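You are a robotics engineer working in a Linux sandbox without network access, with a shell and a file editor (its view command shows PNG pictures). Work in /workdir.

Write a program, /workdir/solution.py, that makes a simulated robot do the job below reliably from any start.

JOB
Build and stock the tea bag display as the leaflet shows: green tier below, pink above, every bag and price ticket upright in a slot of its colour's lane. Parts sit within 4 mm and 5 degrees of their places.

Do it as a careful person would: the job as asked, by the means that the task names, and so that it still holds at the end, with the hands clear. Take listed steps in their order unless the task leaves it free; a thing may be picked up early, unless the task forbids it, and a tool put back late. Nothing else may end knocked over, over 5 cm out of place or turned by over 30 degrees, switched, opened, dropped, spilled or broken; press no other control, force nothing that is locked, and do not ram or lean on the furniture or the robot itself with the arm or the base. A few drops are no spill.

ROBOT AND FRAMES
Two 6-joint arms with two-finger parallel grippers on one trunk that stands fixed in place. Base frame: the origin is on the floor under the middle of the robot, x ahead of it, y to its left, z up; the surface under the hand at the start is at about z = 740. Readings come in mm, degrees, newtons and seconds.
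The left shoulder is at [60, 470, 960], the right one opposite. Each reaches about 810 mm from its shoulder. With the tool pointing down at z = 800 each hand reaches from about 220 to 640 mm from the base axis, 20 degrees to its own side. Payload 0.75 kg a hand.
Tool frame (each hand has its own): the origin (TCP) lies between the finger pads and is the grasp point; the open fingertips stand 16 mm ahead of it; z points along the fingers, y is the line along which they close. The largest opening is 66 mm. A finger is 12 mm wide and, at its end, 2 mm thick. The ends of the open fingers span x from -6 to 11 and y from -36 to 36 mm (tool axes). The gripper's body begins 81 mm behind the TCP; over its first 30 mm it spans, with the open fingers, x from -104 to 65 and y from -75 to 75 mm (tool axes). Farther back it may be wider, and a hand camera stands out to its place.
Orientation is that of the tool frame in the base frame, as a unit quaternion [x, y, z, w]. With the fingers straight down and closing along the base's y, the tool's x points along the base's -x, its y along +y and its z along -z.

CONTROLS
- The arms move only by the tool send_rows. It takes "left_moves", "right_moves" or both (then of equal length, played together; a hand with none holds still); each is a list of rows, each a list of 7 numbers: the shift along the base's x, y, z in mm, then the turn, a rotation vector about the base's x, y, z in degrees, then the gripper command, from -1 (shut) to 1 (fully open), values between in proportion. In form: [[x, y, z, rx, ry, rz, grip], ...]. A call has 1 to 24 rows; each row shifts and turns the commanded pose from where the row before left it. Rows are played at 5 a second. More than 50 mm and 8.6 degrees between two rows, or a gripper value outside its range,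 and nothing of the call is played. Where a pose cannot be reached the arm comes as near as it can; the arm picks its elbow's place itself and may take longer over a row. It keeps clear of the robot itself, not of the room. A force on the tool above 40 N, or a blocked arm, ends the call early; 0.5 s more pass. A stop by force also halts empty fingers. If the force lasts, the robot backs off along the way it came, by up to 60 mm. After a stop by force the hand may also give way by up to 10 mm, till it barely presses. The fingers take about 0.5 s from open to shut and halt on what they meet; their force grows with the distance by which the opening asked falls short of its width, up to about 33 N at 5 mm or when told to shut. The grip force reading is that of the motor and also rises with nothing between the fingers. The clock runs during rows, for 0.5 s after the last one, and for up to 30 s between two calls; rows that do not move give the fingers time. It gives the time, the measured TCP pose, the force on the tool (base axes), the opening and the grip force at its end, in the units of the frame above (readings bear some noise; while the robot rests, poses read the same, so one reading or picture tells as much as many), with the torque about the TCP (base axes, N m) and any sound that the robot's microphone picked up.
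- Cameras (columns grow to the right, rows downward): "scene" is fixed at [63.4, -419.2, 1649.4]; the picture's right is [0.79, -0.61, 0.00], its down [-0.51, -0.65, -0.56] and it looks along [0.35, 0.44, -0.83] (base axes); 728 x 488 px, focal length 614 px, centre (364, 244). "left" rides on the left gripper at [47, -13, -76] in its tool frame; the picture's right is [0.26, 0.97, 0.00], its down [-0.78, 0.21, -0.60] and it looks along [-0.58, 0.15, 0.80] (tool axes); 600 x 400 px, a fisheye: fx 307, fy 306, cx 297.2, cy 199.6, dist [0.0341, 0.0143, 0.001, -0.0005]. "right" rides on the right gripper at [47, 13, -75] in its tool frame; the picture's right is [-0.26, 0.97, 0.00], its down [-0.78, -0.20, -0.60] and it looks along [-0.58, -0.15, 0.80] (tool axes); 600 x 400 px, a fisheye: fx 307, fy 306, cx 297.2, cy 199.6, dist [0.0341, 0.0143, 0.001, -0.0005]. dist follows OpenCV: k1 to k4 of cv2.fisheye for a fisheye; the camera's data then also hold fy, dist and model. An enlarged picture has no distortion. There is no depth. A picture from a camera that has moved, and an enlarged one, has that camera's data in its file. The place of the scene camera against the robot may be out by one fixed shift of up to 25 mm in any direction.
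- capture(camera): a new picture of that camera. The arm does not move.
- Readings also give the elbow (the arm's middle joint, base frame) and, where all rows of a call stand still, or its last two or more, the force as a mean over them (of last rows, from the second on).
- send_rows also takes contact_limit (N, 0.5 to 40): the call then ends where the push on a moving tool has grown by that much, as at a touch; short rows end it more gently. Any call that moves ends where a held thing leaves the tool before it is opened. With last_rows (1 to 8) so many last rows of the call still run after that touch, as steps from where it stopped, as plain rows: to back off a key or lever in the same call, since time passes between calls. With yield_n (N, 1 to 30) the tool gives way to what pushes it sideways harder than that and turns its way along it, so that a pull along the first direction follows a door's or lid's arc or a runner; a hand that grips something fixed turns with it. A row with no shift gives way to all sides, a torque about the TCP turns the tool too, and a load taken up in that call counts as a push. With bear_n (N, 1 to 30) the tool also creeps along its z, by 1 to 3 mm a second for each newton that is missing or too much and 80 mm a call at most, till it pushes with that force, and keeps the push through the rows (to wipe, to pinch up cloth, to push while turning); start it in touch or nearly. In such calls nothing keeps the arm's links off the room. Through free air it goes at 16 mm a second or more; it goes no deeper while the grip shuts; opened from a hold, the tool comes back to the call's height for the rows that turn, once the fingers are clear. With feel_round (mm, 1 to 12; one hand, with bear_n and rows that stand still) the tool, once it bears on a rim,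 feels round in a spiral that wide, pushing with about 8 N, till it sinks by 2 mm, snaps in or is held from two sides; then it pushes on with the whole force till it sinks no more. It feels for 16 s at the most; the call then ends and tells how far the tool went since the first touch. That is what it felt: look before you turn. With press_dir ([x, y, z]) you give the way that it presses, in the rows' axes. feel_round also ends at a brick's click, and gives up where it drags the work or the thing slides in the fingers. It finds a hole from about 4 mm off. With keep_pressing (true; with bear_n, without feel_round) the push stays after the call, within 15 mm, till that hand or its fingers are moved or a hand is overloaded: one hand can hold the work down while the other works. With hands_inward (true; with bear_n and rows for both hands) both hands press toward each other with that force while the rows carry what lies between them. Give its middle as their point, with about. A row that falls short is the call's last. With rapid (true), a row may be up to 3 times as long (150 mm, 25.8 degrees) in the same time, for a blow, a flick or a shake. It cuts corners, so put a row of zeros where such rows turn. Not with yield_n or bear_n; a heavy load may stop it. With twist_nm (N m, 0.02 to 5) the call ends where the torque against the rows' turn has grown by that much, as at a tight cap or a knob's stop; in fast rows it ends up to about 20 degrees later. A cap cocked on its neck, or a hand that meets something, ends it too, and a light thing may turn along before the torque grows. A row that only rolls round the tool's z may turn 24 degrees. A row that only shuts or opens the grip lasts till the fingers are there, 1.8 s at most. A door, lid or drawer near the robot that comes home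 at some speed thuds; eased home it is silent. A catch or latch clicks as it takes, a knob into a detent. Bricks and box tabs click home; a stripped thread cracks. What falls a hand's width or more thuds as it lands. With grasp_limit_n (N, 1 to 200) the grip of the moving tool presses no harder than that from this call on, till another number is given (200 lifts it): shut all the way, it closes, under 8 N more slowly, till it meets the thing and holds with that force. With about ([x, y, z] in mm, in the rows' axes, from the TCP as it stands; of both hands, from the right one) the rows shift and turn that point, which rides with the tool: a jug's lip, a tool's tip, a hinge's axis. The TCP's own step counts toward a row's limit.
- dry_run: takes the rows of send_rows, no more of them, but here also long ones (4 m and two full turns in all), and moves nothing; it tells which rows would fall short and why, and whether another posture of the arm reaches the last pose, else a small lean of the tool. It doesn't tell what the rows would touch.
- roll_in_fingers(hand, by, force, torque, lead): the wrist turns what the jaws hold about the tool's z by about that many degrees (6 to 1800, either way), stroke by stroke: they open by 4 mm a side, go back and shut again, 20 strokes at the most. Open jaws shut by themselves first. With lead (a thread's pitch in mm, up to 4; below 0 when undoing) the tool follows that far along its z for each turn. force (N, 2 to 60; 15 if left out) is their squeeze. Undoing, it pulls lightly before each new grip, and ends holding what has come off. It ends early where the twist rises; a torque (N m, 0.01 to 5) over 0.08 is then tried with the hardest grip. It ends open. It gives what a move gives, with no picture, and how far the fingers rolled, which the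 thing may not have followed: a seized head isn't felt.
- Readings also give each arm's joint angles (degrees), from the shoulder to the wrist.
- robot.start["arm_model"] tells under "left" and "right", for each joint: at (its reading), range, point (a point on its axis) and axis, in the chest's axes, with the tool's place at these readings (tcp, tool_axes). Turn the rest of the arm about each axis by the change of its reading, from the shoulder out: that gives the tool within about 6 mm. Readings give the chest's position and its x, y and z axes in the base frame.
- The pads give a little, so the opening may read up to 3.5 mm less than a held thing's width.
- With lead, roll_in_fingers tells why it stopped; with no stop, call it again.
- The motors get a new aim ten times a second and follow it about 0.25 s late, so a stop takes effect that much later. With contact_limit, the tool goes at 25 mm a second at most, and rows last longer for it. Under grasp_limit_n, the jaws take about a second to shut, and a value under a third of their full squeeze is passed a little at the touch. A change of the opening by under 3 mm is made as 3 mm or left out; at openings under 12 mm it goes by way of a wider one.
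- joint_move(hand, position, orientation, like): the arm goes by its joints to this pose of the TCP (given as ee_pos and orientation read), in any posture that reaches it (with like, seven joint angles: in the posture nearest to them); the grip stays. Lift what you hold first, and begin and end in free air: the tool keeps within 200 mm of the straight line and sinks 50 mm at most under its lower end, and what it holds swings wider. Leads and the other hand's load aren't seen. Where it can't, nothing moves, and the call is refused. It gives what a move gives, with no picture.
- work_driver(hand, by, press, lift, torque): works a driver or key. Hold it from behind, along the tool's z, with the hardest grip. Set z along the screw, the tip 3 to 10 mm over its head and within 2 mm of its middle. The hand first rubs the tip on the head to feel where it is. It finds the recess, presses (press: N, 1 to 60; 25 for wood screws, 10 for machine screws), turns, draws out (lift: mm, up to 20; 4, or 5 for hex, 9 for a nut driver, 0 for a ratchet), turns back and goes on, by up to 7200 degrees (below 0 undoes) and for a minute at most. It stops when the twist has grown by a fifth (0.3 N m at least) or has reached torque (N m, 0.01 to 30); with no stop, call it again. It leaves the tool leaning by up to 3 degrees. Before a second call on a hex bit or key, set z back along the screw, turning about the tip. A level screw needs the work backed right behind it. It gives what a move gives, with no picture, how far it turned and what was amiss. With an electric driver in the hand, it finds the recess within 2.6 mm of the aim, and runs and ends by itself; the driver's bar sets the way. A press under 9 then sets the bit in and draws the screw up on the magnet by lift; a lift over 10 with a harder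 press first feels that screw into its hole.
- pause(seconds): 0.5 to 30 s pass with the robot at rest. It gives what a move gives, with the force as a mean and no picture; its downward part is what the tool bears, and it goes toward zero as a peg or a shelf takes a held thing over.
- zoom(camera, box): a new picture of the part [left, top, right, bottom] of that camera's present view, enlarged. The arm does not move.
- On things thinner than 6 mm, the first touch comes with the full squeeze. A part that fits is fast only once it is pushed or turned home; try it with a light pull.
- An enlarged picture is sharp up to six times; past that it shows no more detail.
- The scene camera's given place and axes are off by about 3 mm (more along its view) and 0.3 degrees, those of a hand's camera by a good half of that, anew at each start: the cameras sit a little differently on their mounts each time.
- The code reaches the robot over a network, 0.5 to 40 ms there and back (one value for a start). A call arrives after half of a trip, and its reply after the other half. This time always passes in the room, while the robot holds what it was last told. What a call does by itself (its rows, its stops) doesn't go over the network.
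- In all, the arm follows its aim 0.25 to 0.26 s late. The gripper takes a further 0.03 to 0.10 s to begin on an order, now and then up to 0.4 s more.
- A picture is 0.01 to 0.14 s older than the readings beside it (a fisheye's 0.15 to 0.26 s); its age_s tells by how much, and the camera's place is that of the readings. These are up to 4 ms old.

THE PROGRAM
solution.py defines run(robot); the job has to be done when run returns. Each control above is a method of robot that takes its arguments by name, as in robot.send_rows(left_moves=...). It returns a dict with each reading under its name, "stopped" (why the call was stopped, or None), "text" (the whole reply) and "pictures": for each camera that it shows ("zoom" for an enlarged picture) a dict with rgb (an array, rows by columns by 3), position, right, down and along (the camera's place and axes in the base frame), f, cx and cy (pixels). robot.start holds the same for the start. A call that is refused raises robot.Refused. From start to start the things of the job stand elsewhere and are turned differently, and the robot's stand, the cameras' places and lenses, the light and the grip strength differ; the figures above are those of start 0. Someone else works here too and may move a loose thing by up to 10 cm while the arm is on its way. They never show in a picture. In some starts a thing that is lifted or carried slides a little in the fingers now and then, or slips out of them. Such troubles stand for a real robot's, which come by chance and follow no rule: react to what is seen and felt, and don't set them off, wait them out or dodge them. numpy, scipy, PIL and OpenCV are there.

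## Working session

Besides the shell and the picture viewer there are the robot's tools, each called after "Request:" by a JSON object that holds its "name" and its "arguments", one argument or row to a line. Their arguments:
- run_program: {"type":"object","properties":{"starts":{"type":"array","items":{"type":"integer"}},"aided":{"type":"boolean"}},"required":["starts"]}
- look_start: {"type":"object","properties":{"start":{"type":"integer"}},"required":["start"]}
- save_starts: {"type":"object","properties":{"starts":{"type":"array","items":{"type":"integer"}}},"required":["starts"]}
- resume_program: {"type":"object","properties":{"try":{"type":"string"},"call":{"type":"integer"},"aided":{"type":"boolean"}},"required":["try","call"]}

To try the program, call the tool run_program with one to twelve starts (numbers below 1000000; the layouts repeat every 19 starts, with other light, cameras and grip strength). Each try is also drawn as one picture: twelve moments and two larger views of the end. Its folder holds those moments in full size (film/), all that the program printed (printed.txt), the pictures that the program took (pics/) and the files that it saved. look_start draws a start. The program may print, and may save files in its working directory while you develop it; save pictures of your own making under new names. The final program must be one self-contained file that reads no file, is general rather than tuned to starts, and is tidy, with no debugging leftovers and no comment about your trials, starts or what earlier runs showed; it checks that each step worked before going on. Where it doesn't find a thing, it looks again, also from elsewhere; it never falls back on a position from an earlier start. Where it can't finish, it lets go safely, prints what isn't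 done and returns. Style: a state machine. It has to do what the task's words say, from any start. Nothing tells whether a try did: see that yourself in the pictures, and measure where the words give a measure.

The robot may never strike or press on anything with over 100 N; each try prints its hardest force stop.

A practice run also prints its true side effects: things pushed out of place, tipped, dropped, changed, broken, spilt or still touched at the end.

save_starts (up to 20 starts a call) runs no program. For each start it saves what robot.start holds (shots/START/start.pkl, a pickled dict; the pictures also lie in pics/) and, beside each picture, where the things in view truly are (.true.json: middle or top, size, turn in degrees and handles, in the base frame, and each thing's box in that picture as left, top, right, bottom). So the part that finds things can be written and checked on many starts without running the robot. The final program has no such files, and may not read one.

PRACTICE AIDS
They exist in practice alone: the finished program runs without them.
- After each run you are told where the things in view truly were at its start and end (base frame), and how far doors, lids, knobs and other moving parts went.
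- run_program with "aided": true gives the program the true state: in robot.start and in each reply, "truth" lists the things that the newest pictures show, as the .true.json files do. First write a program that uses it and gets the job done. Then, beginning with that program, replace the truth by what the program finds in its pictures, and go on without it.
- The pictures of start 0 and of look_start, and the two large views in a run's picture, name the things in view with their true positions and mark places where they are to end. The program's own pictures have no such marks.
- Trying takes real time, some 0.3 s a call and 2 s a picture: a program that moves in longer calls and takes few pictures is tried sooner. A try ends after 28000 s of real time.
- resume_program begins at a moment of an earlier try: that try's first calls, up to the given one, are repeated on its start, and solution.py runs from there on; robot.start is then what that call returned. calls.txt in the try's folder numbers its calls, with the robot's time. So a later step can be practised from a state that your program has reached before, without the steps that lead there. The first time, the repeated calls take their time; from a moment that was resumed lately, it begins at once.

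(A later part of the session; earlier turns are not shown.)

```bash
cd /workdir && cat src/e_plan.py src/f_sight.py
```

```text
# ---------------------------------------------------------------- keeping clear

def skin(low, high, spacing):
    """Points all over the surface of a box."""
    axes = [np.linspace(a, b, int(np.ceil((b - a) / spacing)) + 1) for a, b in zip(low, high)]
    grid = np.stack(np.meshgrid(*axes, indexing="ij"), -1).reshape(-1, 3)
    return grid[(np.isclose(grid, low) | np.isclose(grid, high)).any(1)]


FINGERTIP = (11, 0, 16)
HAND_BODY = np.vstack([skin((-20, -75, -105), (20, 75, -81), 19), skin((20, -26, -100), (65, 26, -75), 18),
                       skin((-106, -28, -150), (-20, 28, -103), 20), skin((-119, -28, -150), (-106, 28, -114), 19)])


def hand_points(opening):
    """Points on the gripper, in tool axes."""
    fingers = []
    for z in (16, 8, 0, -10, -20, -32, -44, -56, -68):
        grown, thick = min((16 - z) / 71, 1), min(2 + 0.4 * (16 - z), 25)
        for x in np.linspace(-6 - 24 * grown, 11 + 19 * grown, 2 + int(3 * grown)):
            fingers += [(x, side * (opening / 2 + y), z) for side in (1, -1) for y in (0, thick)]
    return np.vstack([fingers, HAND_BODY])


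def hull_points(thing):
    hull = thing.hull
    if len(hull.cylinders):
        radius, angles = hull.cylinders[0, 2], np.arange(8) * np.pi / 4
        return np.array([(radius * np.cos(a), radius * np.sin(a), z)
                         for a in angles for z in np.linspace(hull.low[2], hull.high[2], 10)])
    return np.vstack([skin(low, high, 15) for low, high in zip(hull.lows, hull.highs)])


def distances(things, points, radii=0.0, cap=30.0):
    """From each ball to the table or the nearest hull, up to a cap."""
    radii = np.broadcast_to(radii, len(points))
    nearest = np.minimum(points[:, 2] - TABLE_Z - radii, cap)
    for thing in things:
        hull, world = thing.hull, thing.world()
        half = np.abs(world[:3, :3]) @ (hull.high - hull.low) / 2 + cap
        off = np.abs(points - apply(world, hull.middle))
        near = np.flatnonzero((off - half).max(1) < radii)
        if len(near):
            local = apply(inverse(world), points[near])[:, None]
            out = np.maximum(hull.lows - local, local - hull.highs)
            if len(hull.cylinders):
                out[..., 0] = np.linalg.norm(local[..., :2], axis=-1) - hull.cylinders[:, 2]
                out[..., 1] = -np.inf
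            apart = np.linalg.norm(np.maximum(out, 0), axis=-1) + np.minimum(out.max(-1), 0)
            nearest[near] = np.minimum(nearest[near], apart.min(1) - radii[near])
    return nearest


def clearances(arm, postures, points, things):
    """For each posture, how near the forearm and the points (tool axes) come to anything."""
    along = np.array([[0, 0.6, 0.4, 0], [0, 0.4, 0.6, 0], [0, 0.2, 0.8, 0], [0, 0, 1, 0], [0, 0, 0.7, 0.3]])
    radii = np.r_[30, 30, 38, 42, 38, np.zeros(len(points))]
    chains = [arm.link.chain(q) for q in postures]
    balls = np.concatenate([np.vstack([along @ joints, apply(tool, points)]) for joints, tool, _ in chains])
    return distances(things, balls, np.tile(radii, len(chains))).reshape(len(chains), -1).min(1)


def sweep(start, goal):
    return np.linspace(start, goal, int(np.abs((goal - start) * (6, 6, 4, 2, 2, 2)).max() / 9) + 2)


def exits_from(arm, tool):
    """Ways out of a pose: none, straight ones, and a rise after which the shoulder lifts the arm."""
    home = unit((arm.link.shoulder - tool[:3, 3]) * (1, 1, 0))
    asides = [np.zeros(3)] + [way * far for way in (home, np.array([-1.0, 0, 0])) for far in (50, 110)]
    asides += [np.array([0, side * 70.0, 0]) for side in (1, -1)]
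    heights = (0, 25, 45, 65, 90, 125, 170)
    lines = [arm.line(tool, shifted(tool, aside + UP * up)) for aside in asides for up in heights]
    lifts = [np.vstack([line, sweep(line[-1], line[-1] - (0, by, 0, 0, 0, 0))[1:]])
             for line in lines[:3] if line is not None for by in (7, 14, 22)]
    return [arm.joints_for(tool)[None]] + [line for line in lines[1:] if line is not None] + lifts


def find_route(arm, goal, points, things):
    """Stretches of joint angles that take the tool to the goal pose, clear of all things."""
    ends = [arm.tool(), goal]
    if arm.link.slack(arm.joints_for(goal)) < 0.6:
        raise Trouble(f"the {arm.name} cannot reach")
    exits = [exits_from(arm, end) for end in ends]
    at_ends = clearances(arm, [ways[0][0] for ways in exits], points, things) - 1.0
    straight = arm.line(*ends)
    if straight is not None and norm(gap(*ends)[:3]) < 150:
        if clearances(arm, straight, points, things).min() >= min(*at_ends, 8):
            return [straight]

    @functools.cache
    def room(end, index):
        return clearances(arm, exits[end][index], points, things)

    def exit_clear(end, index, margin):
        return room(end, index).min() >= min(at_ends[end], margin, 8) and (index == 0 or room(end, index)[-1] >= margin)

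    def length(pair):
        out, back = exits[0][pair[0]], exits[1][pair[1]]
        steps = np.diff([out[0], out[-1], back[-1], back[0]], axis=0) * (6, 5, 3, 1, 1, 1)
        return np.linalg.norm(steps, axis=1).sum() + 40 * np.count_nonzero(pair)

    pairs = sorted(itertools.product(*(range(len(ways)) for ways in exits)), key=length)
    for margin, tries in ((22, 120), (10, 600), (4, 2000)):
        usable = (pair for pair in pairs if exit_clear(0, pair[0], margin) and exit_clear(1, pair[1], margin))
        for first, last in itertools.islice(usable, tries):
            across = sweep(exits[0][first][-1], exits[1][last][-1])
            ramp = np.arange(len(across)) * 2.0
            need = np.minimum(np.minimum(at_ends[0] + ramp + 99 * first, at_ends[1] + ramp[::-1] + 99 * last), margin)
            if all((clearances(arm, across[part], points, things) >= need[part]).all()
                   for part in (slice(None, None, 6), slice(None))):
                return [s for s in (exits[0][first], across, exits[1][last][::-1]) if len(s) > 1]
    raise Trouble(f"the {arm.name} finds no free way")


# ---------------------------------------------------------------- choosing a grip

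@dataclass(frozen=True)
class Grip:
    """A pinch of a part's faces, with the wrist tilted to the arm's own side in their plane."""

    tilt: float
    camera_above: bool
    offset: float

    def in_part(self, kind, arm):
        down = turn("z", arm.outward * (90 if self.camera_above else -90)) @ np.diag([-1.0, 1, -1])
        return pose((0, self.offset, kind.grip_height), turn("x", -arm.outward * self.tilt) @ down)

    def cost(self):
        view = ((self.tilt - 22) / 22) ** 2 if self.camera_above else 3 + (self.tilt / 25) ** 2
        return view + (max(self.tilt - 35, 0) / 7) ** 2 + (self.offset / 18) ** 2


def grips_for(part):
    """A fallen post may be taken off its axis, which keeps the fingertips clear of the table."""
    if part.fallen:
        return tuple(Grip(tilt, True, offset) for offset in (0, 10, -10, 13, -13) for tilt in range(30, 91, 10))
    return tuple(Grip(tilt, above, offset) for offset in part.kind.offsets for above in (True, False)
                 for tilt in (0, 8, 15, 22, 28, 34, 40, 45, 50) if tilt <= part.kind.steepest)


def opening_for(spot, lean):
    """How far the fingers open; farther where they are to tip the part as they close."""
    return max(spot.opening, 2 * spot.kind.grip_height * np.sin(np.radians(lean)) + spot.kind.thickness + 7)


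def grip_costs(arm, spot, grips, things=None):
    """For each grip: how ill it suits a part or a seat, and the best turn of the part's frame.

    A round part may be spun, and taken by either end once it has fallen.
    A part that is picked up may be tipped towards the robot in its slot.
    """
    kind, picked = spot.kind, isinstance(spot, Thing)
    ends = [np.eye(4)] + ([pose(spot.hull.middle * 2, turn("x", 180))] if picked and spot.fallen else [])
    angles = list(itertools.product(ends, kind.spins, kind.leans if picked else (0,)))
    hands = [hand_points(opening_for(spot, lean)) for *_, lean in angles]
    turns = np.array([end @ pose(rot=turn("z", about) @ turn("y", -lean)) for end, about, lean in angles])
    costs = np.full((len(grips), len(turns)), np.inf)
    for i, grip in enumerate(grips):
        found = []
        for j, (*_, lean) in enumerate(angles):
            tool = spot.stance() @ turns[j] @ grip.in_part(kind, arm)
            postures = [arm.link.solve(t) for t in (tool, shifted(tool, UP * kind.rise))]
            slack = min(arm.link.slack(q) for q in postures)
            if slack > 1.2:
                found.append((6 / slack + lean + (postures[0][3] / 60) ** 2 + (postures[0][5] / 200) ** 2, j, postures))
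        for cost, j, postures in sorted(found, key=lambda f: f[0])[:None if things else 1]:
            if cost < costs[i].min():
                room = clearances(arm, postures, hands[j], things).min() if things else 30.0
                costs[i, j] = cost + 16 / (room + 1 - kind.room) if room > kind.room else np.inf
    return costs.min(1), turns[costs.argmin(1)]


# ---------------------------------------------------------------- keeping track of the things

def agrees(tally, share=0.6, least=8):
    return tally[0] >= max(least, share * tally[1])


def disagrees(tally):
    return tally[1] >= 24 and tally[0] < 0.4 * tally[1]


class Table:
    """Everything on the table, and what the hands' cameras have shown of it."""

    IN_SEAT = np.array([0.5, 0.3, 0.1, 0.15, 0.3, 0.4])
    SLIDE = (0.2, 0.7, 5, 0.7, 0.3, 0.3)
    NARROW, WIDE = (3.5, 1.5), (10, 6, 3, 1.5)

    def __init__(self):
        self.belief = Belief()
        self.green, self.pink = make_tier("green"), make_tier("pink")
        self.stores = [make_caddy(), make_caddy(), make_post_stand(), make_ticket_stand()]
        self.holders = [self.green, self.pink] + self.stores
        self.leaflet = make_leaflet()
        self.parts, self.sightings = [], []
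        for holder in self.holders:
            self.belief.add(holder, ON_TABLE)
        for seat in (seat for store in self.stores for seat in store.seats):
            self.parts.append(self.belief.add(make_part(seat.kind), self.IN_SEAT))
            self.assume_seated(self.parts[-1], seat)

    def things(self, without=()):
        return [t for t in self.holders + self.parts + [self.leaflet] if t.found and t not in without]

    def missing(self):
        return [t for t in self.holders + self.parts if not t.found and t.parent is None]

    def lose(self, thing):
        """Notes that a thing is no longer where it was."""
        self.belief.put(thing, thing.world(), None, ON_TABLE)
        thing.sit_on(None)
        thing.set_found(False)
        self.sightings = []

    def keep_leaflet_behind(self):
        """A tier that stands farther back than before shows that the leaflet does, too."""
        for tier in (self.green, self.pink):
            self.leaflet.pose[0, 3] = max(self.leaflet.pose[0, 3], tier.place()[0] + tier.hull.high[0])

    def assume_seated(self, part, seat):
        part.sit_on(seat)
        self.belief.put(part, seat.place, seat.holder, self.IN_SEAT)

    def targets(self, view):
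        eye = view.pose()[:3, 3]
        return [t for t in self.things() if t.shape is not None and len(t.shape.rims)
                and norm(apply(t.world(), t.shape.middle) - eye) < 560 and view.may_show(t)]

    def look(self, arm):
        """Takes a picture and corrects the belief by it."""
        self.view = arm.view()
        self.register(arm)

    def register(self, arm):
        view, belief = self.view, self.belief
        targets = self.targets(view)
        fixed = [t for t in targets if t.parent is None]
        for holder in fixed:
            belief.loosen(holder, ON_TABLE * 0.08)
        doubt = min([norm(belief.doubt(t, arm.camera, t.place())) for t in fixed], default=0)
        before = belief.snapshot()
        if doubt > 4:
            self.tallies = self.fit_trusted(targets, self.WIDE, belief.swing(view, targets, min(doubt / 2, 9)))
        else:
            self.tallies = self.fit_trusted(targets, self.NARROW)
        if not agrees(self.tally(targets), 0.6):
            first, tallies, merit = belief.snapshot(), self.tallies, self.merit(targets)
            belief.restore(before)
            belief.loosen(arm.hand, arm.HAND_SPREAD * 2)
            for holder in fixed:
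                belief.loosen(holder, ON_TABLE * 1.5)
            self.tallies = self.fit_trusted(targets, self.WIDE, belief.swing(view, targets, 4))
            if self.merit(targets) < merit + 10:
                belief.restore(first)
                self.tallies = tallies
        for holder in fixed:
            self.follow_shove(holder)
        if arm.load is not None:
            self.follow_slide(arm.load)

    def follow_shove(self, holder):
        """The holders are light: a part that catches may have pushed one aside."""
        good, tested = self.tally(holder.family())
        if tested >= 60 and good < 0.85 * tested:
            self.refit(holder, ON_TABLE * 5, reaches=self.WIDE, share=0.75, gain=40)

    def follow_slide(self, part):
        """A held part may have slid down in the fingers."""
        before, tallies, height = self.belief.snapshot(), self.tallies, part.place()[2]
        slides = [np.array([0, 0, -down, 0, 0, 0]) for down in (0, 4, 8, 12)]
        self.refit(part, self.SLIDE, slides, UP * part.kind.grip_height, share=0.5, gain=6)
        if part.kind is not TIER and part.place()[2] > height - 2.5:
            self.belief.restore(before)
            self.tallies = tallies

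    def fit_trusted(self, targets, reaches, guess=None):
        """Fits the last picture, leaving out the things that are not where they were."""
        before = self.belief.snapshot()
        tallies = self.belief.fit([self.view], targets, reaches, guess)
        trusted = [t for t in targets if not disagrees(tallies[t])]
        if len(trusted) < len(targets):
            self.belief.restore(before)
            tallies.update(self.belief.fit([self.view], trusted, reaches, guess))
        return tallies

    def tally(self, things):
        return sum((self.tallies.get(t, 0) for t in things), np.zeros(2, int))

    def has_moved(self, holder):
        good, tested = self.tally([t for t in holder.family() if t.kind is not TICKET])  # these may have tipped
        return tested >= 60 and good < 0.45 * tested

    def merit(self, things):
        good, tested = self.tally(things)
        return 2 * good - tested + 20 * good / max(tested, 1)

    def refit(self, thing, spread, guesses=(np.zeros(6),), pivot=None, reaches=(4, 2, 1.5), share=0.6, least=8,
              gain=-np.inf):
        """Lets one thing move in the last picture, from each guess. True if it then lies on its edges.

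        The new pose is kept only if its merit is higher by `gain`.
        """
        family, before, tallies = thing.family(), self.belief.snapshot(), self.tallies
        best = (self.merit(family) + gain, tallies, before)
        for guess in guesses:
            self.belief.restore(before)
            self.belief.loosen(thing, spread, pivot)
            state = np.zeros(len(self.belief.cov))
            state[thing.columns] = guess
            self.tallies = tallies | self.belief.fit([self.view], family, reaches, state)
            if agrees(self.tally(family), share, least) and self.merit(family) > best[0]:
                best = (self.merit(family), self.tallies, self.belief.snapshot())
        self.tallies = best[1]
        self.belief.restore(best[2])
        return agrees(self.tally(family), share, least)

    def recheck(self, part, just_set=True):
        """Measures anew, in the last picture, how a part stands. False if it does not show there."""
        if part.parent is None:
            return self.refit(part, ON_TABLE * 3, reaches=self.WIDE, share=0.55)
        farthest = 0 if part.kind is not TICKET else 20 if part.parent in self.stores else 10
        leans = sorted(range(-farthest, farthest + 1, 5), key=abs)
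        guesses = [np.array([0, 0, 0, 0, lean - rotvec(part.pose[:3, :3])[1], 0]) for lean in leans]
        self.refit(part, part.seat.play, guesses, share=0.45)
        if just_set and not agrees(self.tally([part]), 0.7):
            self.try_riding_high(part)
        return agrees(self.tally([part]), 0.45)

    def try_riding_high(self, part):
        """A part may have caught on the rim of its seat."""
        seat, before, tallies = part.seat, self.belief.snapshot(), self.tallies
        best = (self.merit(part.family()) + 12, tallies, before)
        for y, z, lean in part.kind.caught:
            self.belief.restore(before)
            self.belief.put(part, seat.place @ pose((0, y, z), turn("x", lean)), seat.holder, seat.play)
            self.tallies = tallies
            fits = self.refit(part, (0, 4, 2, 0.6 + abs(lean) / 8, 0, 0), pivot=UP * part.kind.grip_height,
                              reaches=(6, 3, 1.5), share=0.7, least=20)
            height = gap(seat.place, part.pose)[2]
            if fits and abs(height - z) < 0.25 * seat.depth and self.merit(part.family()) > best[0]:
                best = (self.merit(part.family()), self.tallies, self.belief.snapshot())
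        self.tallies = best[1]
        self.belief.restore(best[2])

    def doubt_grip(self, part):
        """Allows for a held part having shifted and turned in the fingers."""
        self.belief.loosen(part, (0, 1.2, 1, part.kind.swivel, 0, 0), UP * part.kind.grip_height)

    def measure_grip(self, part):
        """Finds how a held ticket sits in the fingers, from its end as it shows against the bare floor."""
        view, hand, pivot = self.view, part.parent.world(), UP * (part.kind.grip_height - 10)
        pixels = view.project(apply(hand, FINGERTIP)) + np.mgrid[-30:30, -100:-6].reshape(2, -1).T
        eye, rays = view.pose()[:3, 3], view.rays(pixels)
        looks_like = (part.colour, "pink")  # a red face turns pale at a grazing angle
        shown = sum(view.share_at(pixels, MATERIALS.index(colour)) for colour in looks_like) - 0.5

        def place(change):
            return part.pose @ pose(pivot + (0, *change[:2]), turn("x", change[2])) @ pose(-pivot)

        def score(change):
            into = inverse(hand @ place(change))
            covered = np.isfinite(part.shape.cast(apply(into, eye), rays @ into[:3, :3].T)[0])
            return shown[covered].sum() - 3 * norm(change / (4, 5, 10)) ** 2

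        best = np.zeros(3)
        for spans, steps in (((8, 12, 30), (1, 4, 3)), ((1.5, 3, 3), (0.5, 1, 1))):
            changes = itertools.product(*(np.arange(-span, span + 0.1, step) for span, step in zip(spans, steps)))
            best = max((best + change for change in changes), key=score)
        if norm((inverse(part.pose) @ place(best))[1:3, 3] / (2.2, 4.5)) > 1:
            self.belief.put(part, place(best), part.parent, (0.2, 1, 2, 1.2, 0.3, 0.3), pivot)

    def find(self, thing):
        if thing in self.holders:
            return self.find_seated(thing) or self.locate(thing)
        return self.find_seated(thing) or (thing.kind is POST and self.find_fallen(thing))

    def area_in_view(self):
        x, y = self.view.on_level(self.view.centre, TABLE_Z)[:2]
        return x - 260, x + 260, y - 300, y + 300

    def find_seated(self, part):
        """Tries a lost part in each empty seat that the last picture shows."""
        fits, before = [], self.belief.snapshot()
        seats = [seat for holder in self.holders if holder.found for seat in holder.seats]
        for seat in (seat for seat in seats if seat.kind is part.kind and seat.part is None):
            part.set_found(True)
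            self.assume_seated(part, seat)
            self.tallies[part] = np.zeros(2, int)
            if self.view.may_show(part) and self.recheck(part) and agrees(self.tallies[part], 0.7, 14):
                fits.append((self.merit([part]), seat, self.belief.snapshot()))
            self.belief.restore(before)
            part.sit_on(None)
        part.set_found(bool(fits))
        if fits:
            _, seat, after = max(fits, key=lambda fit: fit[0])
            self.belief.restore(after)
            part.sit_on(seat)
        return part.found

    def find_fallen(self, post):
        """Searches the latest pictures for a post that lies or leans somewhere. It has to show from two sides."""
        known = self.belief.solids() + [Body("leaflet", self.leaflet.hull, self.leaflet.pose)]
        views = self.sightings = self.sightings[-5:] + [self.view.remainder(known)]
        places, fits, before = [], [], self.belief.snapshot()
        for height, slope in ((12, 0), (40, 0), (10, 15), (10, 35), (10, 60), (10, 90)) if len(views) > 1 else ():
            lying = pose(UP * height, turn("x", 90 - slope))
            found = candidates(views, fallen_marks(lying), self.area_in_view(), np.arange(0, 360, 5), 2)
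            places += [place @ lying for score, place in found if score > 0.5]
        post.found = True
        for place in places:
            self.belief.put(post, place, None, (6, 8, 6, 8, 8, 0))
            good, tested = self.belief.fit(views, [post], (10, 6, 4, 2, 1.5))[post]
            if agrees((good, tested), 0.7, 50) and self.parallax(post, views) > 14:
                fits.append((2 * good - tested, post.pose))
            self.belief.restore(before)
        post.found = bool(fits)
        if fits:
            self.belief.put(post, max(fits, key=lambda fit: fit[0])[1], None, (1, 1.5, 1.5, 1, 1, 0), post.hull.middle)
        return post.found

    def parallax(self, post, views):
        """The widest angle about a post's axis between two views that show it."""
        sides = []
        for view in views:
            edges = Edges(view, post, self.belief.solids())
            if len(edges.points):
                edges.search(1.5)
                if agrees(edges.tally(), least=16):
                    sides.append(unit(apply(inverse(post.pose), view.pose()[:3, 3])[:2]))
        return np.degrees(np.arccos(min([a @ b for a, b in itertools.combinations(sides, 2)] + [1])))

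    def locate(self, holder):
        """Searches the last picture for a holder that stands on the table, first where it was last."""
        view, family, store = self.view, holder.family(), holder in self.stores
        enough = 0.65 if store or len(family) == 1 else 0.4
        places = [(1, holder.pose)] if view.may_show(holder) and lean_of(holder.pose) < 0.1 else []
        places += candidates([view], holder.all_marks(), self.area_in_view(), np.arange(-60, 61, 4), 3)
        for score, place in places:
            if score < enough or distances(self.things(family), place[None, :3, 3] + UP * 20)[0] < 15:
                continue
            before = self.belief.snapshot()
            self.belief.put(holder, place, None, ON_TABLE * 25)
            for thing in family:
                thing.found = True
                if thing.kind in (BAG, TICKET) and not thing.checked:
                    self.read_colour(thing)
            tallies = self.belief.fit([view], self.targets(view), (12, 8, 4, 2))
            own = [tallies.get(t, np.zeros(2)) for t in family if len(t.shape.rims)]
            if store:
                fits = agrees(sum(own), 0.7, min(34, 11 * len(own))) and all(agrees(tally, 0.4, 4) for tally in own)
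            else:
                fits = agrees(sum(own), 0.7, 60)
            if fits:
                self.tallies.update(tallies)
                return True
            self.belief.restore(before)
            holder.set_found(False)
        return False

    def read_colour(self, part):
        spots = skin((-6, -14, part.kind.grip_height - 6), (6, 14, part.kind.grip_height + 2), 3)
        pixels = self.view.project(apply(part.world(), spots))
        part.colour = max(TAGS, key=lambda colour: self.view.share_at(pixels, MATERIALS.index(colour)).sum())
        part.shape = part_shape(part.kind, part.colour)
```

```bash
cd /workdir && sed -n 1,300p src/g_job.py
```

```text
# ---------------------------------------------------------------- the job

@dataclass(eq=False)
class Task:
    """One part's way to one seat. The turns are those of the part's frame at either end."""

    arm: Arm
    part: Thing
    seat: Seat
    grip: Grip
    turns: tuple
    cost: float
    origin: Seat
    jams: int = 0
    setbacks: int = 0


class Costs:
    """What the grips cost at each place, worked out when first asked for."""

    RELAY = 9.0

    def __init__(self, table, arms, failures):
        self.table, self.arms, self.failures = table, arms, failures

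    @functools.cache
    def at(self, arm, spot, grips, part):
        """With a part, the hand has to keep clear of all other things."""
        if part is None:
            return grip_costs(arm, spot, grips)
        without = [part] + ([spot.part] if isinstance(spot, Seat) else [])
        return grip_costs(arm, spot, grips, self.table.things(without))

    def direct(self, part, seat, careful=(True, True), source=None, arms=None):
        tasks, grips = [], grips_for(part)
        for arm in arms or self.arms:
            ends = [self.at(arm, spot, grips, part if care else None)
                    for spot, care in zip((source or part, seat), careful)]
            failed = [task.grip for task in self.failures if task.arm is arm and task.seat is seat]
            total = ends[0][0] + ends[1][0] + [grip.cost() + 4 * (len(failed) + failed.count(grip)) for grip in grips]
            i = int(total.argmin())
            tasks.append(Task(arm, part, seat, grips[i], (ends[0][1][i], ends[1][1][i]), total[i], part.seat))
        return min(tasks, key=lambda task: task.cost)

    def route(self, part, seat, careful=(True, True)):
        """The cost of the best way and its first leg: direct, or by a free seat that both hands reach."""
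        task = self.direct(part, seat, careful)
        best = (task.cost, task)
        holders = [seat.holder] + (self.table.stores if part.fallen else [])
        for relay in (relay for holder in holders for relay in holder.seats if task.cost > self.RELAY):
            if relay.kind is seat.kind and relay.part is None and relay is not seat:
                first = self.direct(part, relay, careful)
                cost = first.cost + self.RELAY + self.direct(part, seat, careful[1:] * 2, relay).cost
                best = min(best, (cost, first), key=lambda way: way[0])
        return best


class Job:
    """The state machine. Each state does one step, checks it and returns the next state."""

    OVERVIEWS = [(420, 130), (520, 190), (460, 340), (530, 440), (450, 520),
                 (340, 230), (490, 90), (560, 300), (480, 600), (350, 420)]
    HOVERS = (15, 11, 8)
    PATIENCE = 12
    INSPECTIONS = {1: ("green", 0), 4: ("pink", -50)}

    def __init__(self, robot):
        self.robot, self.table = robot, Table()
        self.belief = self.table.belief
        self.arms = [Arm(robot, side, self.belief) for side in HANDS]
        self.away, self.inspected, self.failures = set(), set(), []
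        self.step = self.setbacks = 0
        self.task = self.waiting = self.second_leg = None
        self.front = self.back = self.stack = None

    def run(self, state):
        while state is not None:
            try:
                state = state()
            except (Trouble, self.robot.Refused) as trouble:
                print(f"Setback: {trouble}")
                self.setbacks += 1
                overdue = self.setbacks - self.PATIENCE
                state = self.recover if overdue <= 0 else self.give_up if overdue <= 3 else None
        self.report()

    # ------------------------------------------------------------ moving about

    def rest_pose(self, arm):
        return pose((270, arm.outward * 500, 1080)) @ Grip(22, True, 0).in_part(TIER, arm)

    def travel(self, arm, goal):
        """Takes the tool, with its load, to a pose; the other arm makes room first."""
        for other in self.away - {arm}:
            self.rest(other)
        self.away.add(arm)
        arm.sync()
        points, load = hand_points(arm.opening), arm.load.family() if arm.load else []
        if load:
            outline = hull_points(arm.load)
            points = np.vstack([points, apply(arm.load.pose, outline - UP * 6 * (outline[:, 2:] < 1))])
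        arm.follow(find_route(arm, goal, points, self.table.things(load)), 30 if load else 42)

    def rest(self, arm):
        self.travel(arm, self.rest_pose(arm))
        self.away.remove(arm)

    def viewpoint(self, arm, goals):
        """Looks from the first of these poses that is in reach and clear of everything."""
        for goal in goals:
            joints = arm.joints_for(goal)
            if arm.link.slack(joints) > 2 and clearances(arm, [joints], hand_points(66), self.table.things())[0] > 12:
                self.travel(arm, goal)
                arm.set_opening(66)
                self.table.look(arm)
                return True
        return False

    def overview(self, arm, x, y, heights=(1000, 970, 940, 910, 1050)):
        if self.viewpoint(arm, [pose((x, y, z)) @ Grip(32, True, 0).in_part(TIER, arm) for z in heights]):
            for thing in self.table.missing():
                if self.table.find(thing) and thing.seat is not None:
                    self.judge(thing.seat)

    def back_off(self, arm):
        """Takes the tool straight up, as far as it can go."""
        for rise in (35, 25, 15):
            if arm.line(arm.tool(), shifted(arm.tool(), UP * rise)) is not None:
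                return arm.move(shifted(arm.tool(), UP * rise))

    # ------------------------------------------------------------ states: what to do

    def survey(self):
        for arm in self.arms:
            arm.jump(arm.joints_for(self.rest_pose(arm)))
        for arm in self.arms:
            for x, y in self.OVERVIEWS[:5]:
                self.overview(arm, x, arm.outward * y)
        return self.choose

    def search(self):
        """Looks for what is missing: first where it was last, then all over the table."""
        thing = self.table.missing()[0]
        x, y = thing.place()[:2]
        free = sorted((arm for arm in self.arms if arm.load is None), key=lambda arm: -arm.outward * y)
        near = [(arm, x + ahead, y + arm.outward * aside, (910, 940, 970, 1000, 1050))
                for arm in free for ahead, aside in ((0, 20), (-70, 80), (60, 80), (0, -60)) if x > 0]
        far = [(arm, x, arm.outward * y) for arm in free for x, y in self.OVERVIEWS[::-1]]
        for spot in near + far:
            self.overview(*spot)
            if thing.found:
                return self.choose
        print(f"The {thing} was not found.")
        return self.give_up

    def stages(self):
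        """The seats to fill, step by step as on the leaflet."""
        green, pink = self.table.green, self.table.pink
        steps = [(green, BAG), (green, POST), (green, TIER), (pink, BAG), (pink, TICKET)]
        return [[seat for seat in tier.seats if seat.kind is kind] for tier, kind in steps]

    def choose(self):
        if self.table.missing():
            return self.search
        if self.front is None:
            self.lay_out()
        self.table.keep_leaflet_behind()
        built = all(seat.filled() for seat in self.stages()[1])
        if not self.front.filled() or not (self.back.filled() or built):
            return self.choose_swap
        for step, seats in enumerate(self.stages()):
            if not all(seat.filled() for seat in seats):
                self.step = step
                self.task = self.next_task([seat for seat in seats if not seat.filled()])
                return self.approach
            if step in self.INSPECTIONS and step not in self.inspected:
                self.inspected.add(step)
                return functools.partial(self.inspect, *self.INSPECTIONS[step])
        return self.finish

    def lay_out(self):
        """The display is built where the pink tier lies, in reach of both arms; that one waits behind."""
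        table = self.table
        table.leaflet.pose, table.leaflet.found = pose(table.green.place() + (88, 0, 0)), True
        x = table.pink.place()[0]

        def free_place(x, wanted):
            outline = hull_points(table.green)
            outline = outline[outline[:, 2] > 10]
            for y in sorted(np.arange(-150, 151, 3) + table.pink.place()[1], key=lambda y: abs(y - wanted)):
                points = outline + (x, y, TABLE_Z + 20) - UP * 10
                if distances([t for store in table.stores for t in store.family()], points).min() > 13:
                    return flat_pose(x, y, TABLE_Z, 0)
            raise Trouble("no room for the tiers")

        self.front = Seat(None, TIER, free_place(x, 0), 0, TIER.opening, "green")
        self.back = Seat(None, TIER, free_place(x + 144, 0), 0, TIER.opening, "pink")
        self.stack = Seat(None, TIER, shifted(self.front.place, UP * 40), 0, TIER.opening, "pink")

    def choose_swap(self):
        """One hand holds the pink tier aside while the other brings the green one to the front."""
        table, costs = self.table, Costs(self.table, self.arms, self.failures)
        if len(table.green.family()) > 1 and not self.front.filled():
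            self.front.place = table.green.world()
            table.green.sit_on(self.front)
            self.judge(self.front)
            return self.choose
        if self.waiting and self.front.filled():
            self.task, self.waiting = self.waiting, None
            return self.carry
        if self.waiting:
            self.rest(self.waiting.arm)
            free = [arm for arm in self.arms if arm is not self.waiting.arm]
            self.task = costs.direct(table.green, self.front, arms=free)
        elif self.front.filled():
            self.task = costs.direct(table.pink, self.back)
        elif self.back.filled():
            self.task = costs.direct(table.green, self.front)
        else:
            ways = []
            for one, other in (self.arms, self.arms[::-1]):
                rest = costs.direct(table.green, self.front, (True, False), arms=[other]).cost
                direct, by_stack = (costs.direct(table.pink, seat, (True, False), arms=[one])
                                    for seat in (self.back, self.stack))
                onward = costs.direct(table.pink, self.back, (False, False), self.stack).cost
                ways += [(rest + direct.cost, direct), (rest + by_stack.cost + onward, by_stack)]
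            self.task = self.waiting = min(ways, key=lambda way: way[0])[1]
        return self.approach

    def next_task(self, seats):
        costs, kind = Costs(self.table, self.arms, self.failures), seats[0].kind
        if self.second_leg:
            (part, seat), self.second_leg = self.second_leg, None
            return costs.direct(part, seat)
        for seat in seats:
            if seat.part is not None and seat.suits(seat.part):
                return costs.direct(seat.part, seat)
        every = [seat for stage in self.stages() for seat in stage]
        later = [seat for seat in every if seat.kind is kind and not seat.filled()]
        parts = [part for part in self.table.parts + [self.table.pink]
                 if part.kind is kind and not (part.seat in every and part.seat.filled())]
        table = np.array([[min(costs.route(part, seat, (seat in seats, False))[0], 1e3) if seat.suits(part) else 1e6
                           for seat in later] for part in parts])
        pairs = [(parts[i], later[j]) for i, j in zip(*linear_sum_assignment(table)) if later[j] in seats]
        ways = [(*costs.route(part, seat), seat) for part, seat in pairs if seat.part is None]

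        def urgency(way):
            cost, task, seat = way
            upright = lean_of(task.turns[0]) < 1
            return (np.isfinite(cost), task.seat is not seat, seat.place[0, 3], upright, task.grip.tilt > 34,
                    task.arm in self.away, cost)

        cost, task, seat = max(ways, key=urgency)
        if task.seat is not seat:
            self.second_leg = (task.part, seat)
        return task

    # ------------------------------------------------------------ states: one part's way

    def grasp_pose(self, above=0.0):
        task, stance = self.task, self.task.part.stance() @ self.task.turns[0]
        way_out = UP if task.part.fallen else stance[:3, 2]
        return shifted(stance @ task.grip.in_part(task.part.kind, task.arm), way_out * above)

    def seated_pose(self, above=0.0, twist=0.0):
        """The tool's pose that holds the part so far above its seat."""
        task = self.task
        place = task.seat.world() @ pose((*task.part.kind.nudges[task.jams], above), turn("z", twist)) @ task.turns[1]
        return place @ inverse(task.part.pose)

    def hover_pose(self):
        """The tool's pose that holds the part clear above its seat, as high as the arm reaches."""
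        arm, depth = self.task.arm, self.task.seat.depth
        poses = [self.seated_pose(depth + hover) for hover in self.HOVERS]
        return next((p for p in poses if arm.link.slack(arm.joints_for(p)) > 0.9), poses[-1])

    def can_seat(self):
        """Whether the seat is free and in reach, with the part as it now sits in the fingers."""
        arm, part, seat = self.task.arm, self.task.part, self.task.seat
        path = arm.line(self.hover_pose(), self.seated_pose())
        if path is None or seat.part is not None or (seat.holder is not None and not seat.holder.found):
            return False
        room = clearances(arm, path[-1:], hand_points(seat.opening), self.table.things(part.family()))
        return room[0] > part.kind.room - 3

    def approach(self):
        arm, part = self.task.arm, self.task.part
        if not np.isfinite(self.task.cost):
            return self.draw_near
        arm.set_opening(opening_for(part, lean_of(self.task.turns[0])))
        self.travel(arm, self.grasp_pose(part.kind.rise))
        self.table.look(arm)
        if not self.table.recheck(part, just_set=False):
            holder = part.parent
            self.table.lose(holder if holder and not agrees(self.table.tally(holder.family()), 0.4) else part)
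            raise Trouble(f"the {part} is not where it was")
        if part.seat is self.task.seat and part.seat.holds_well():
            part.checked = True
```

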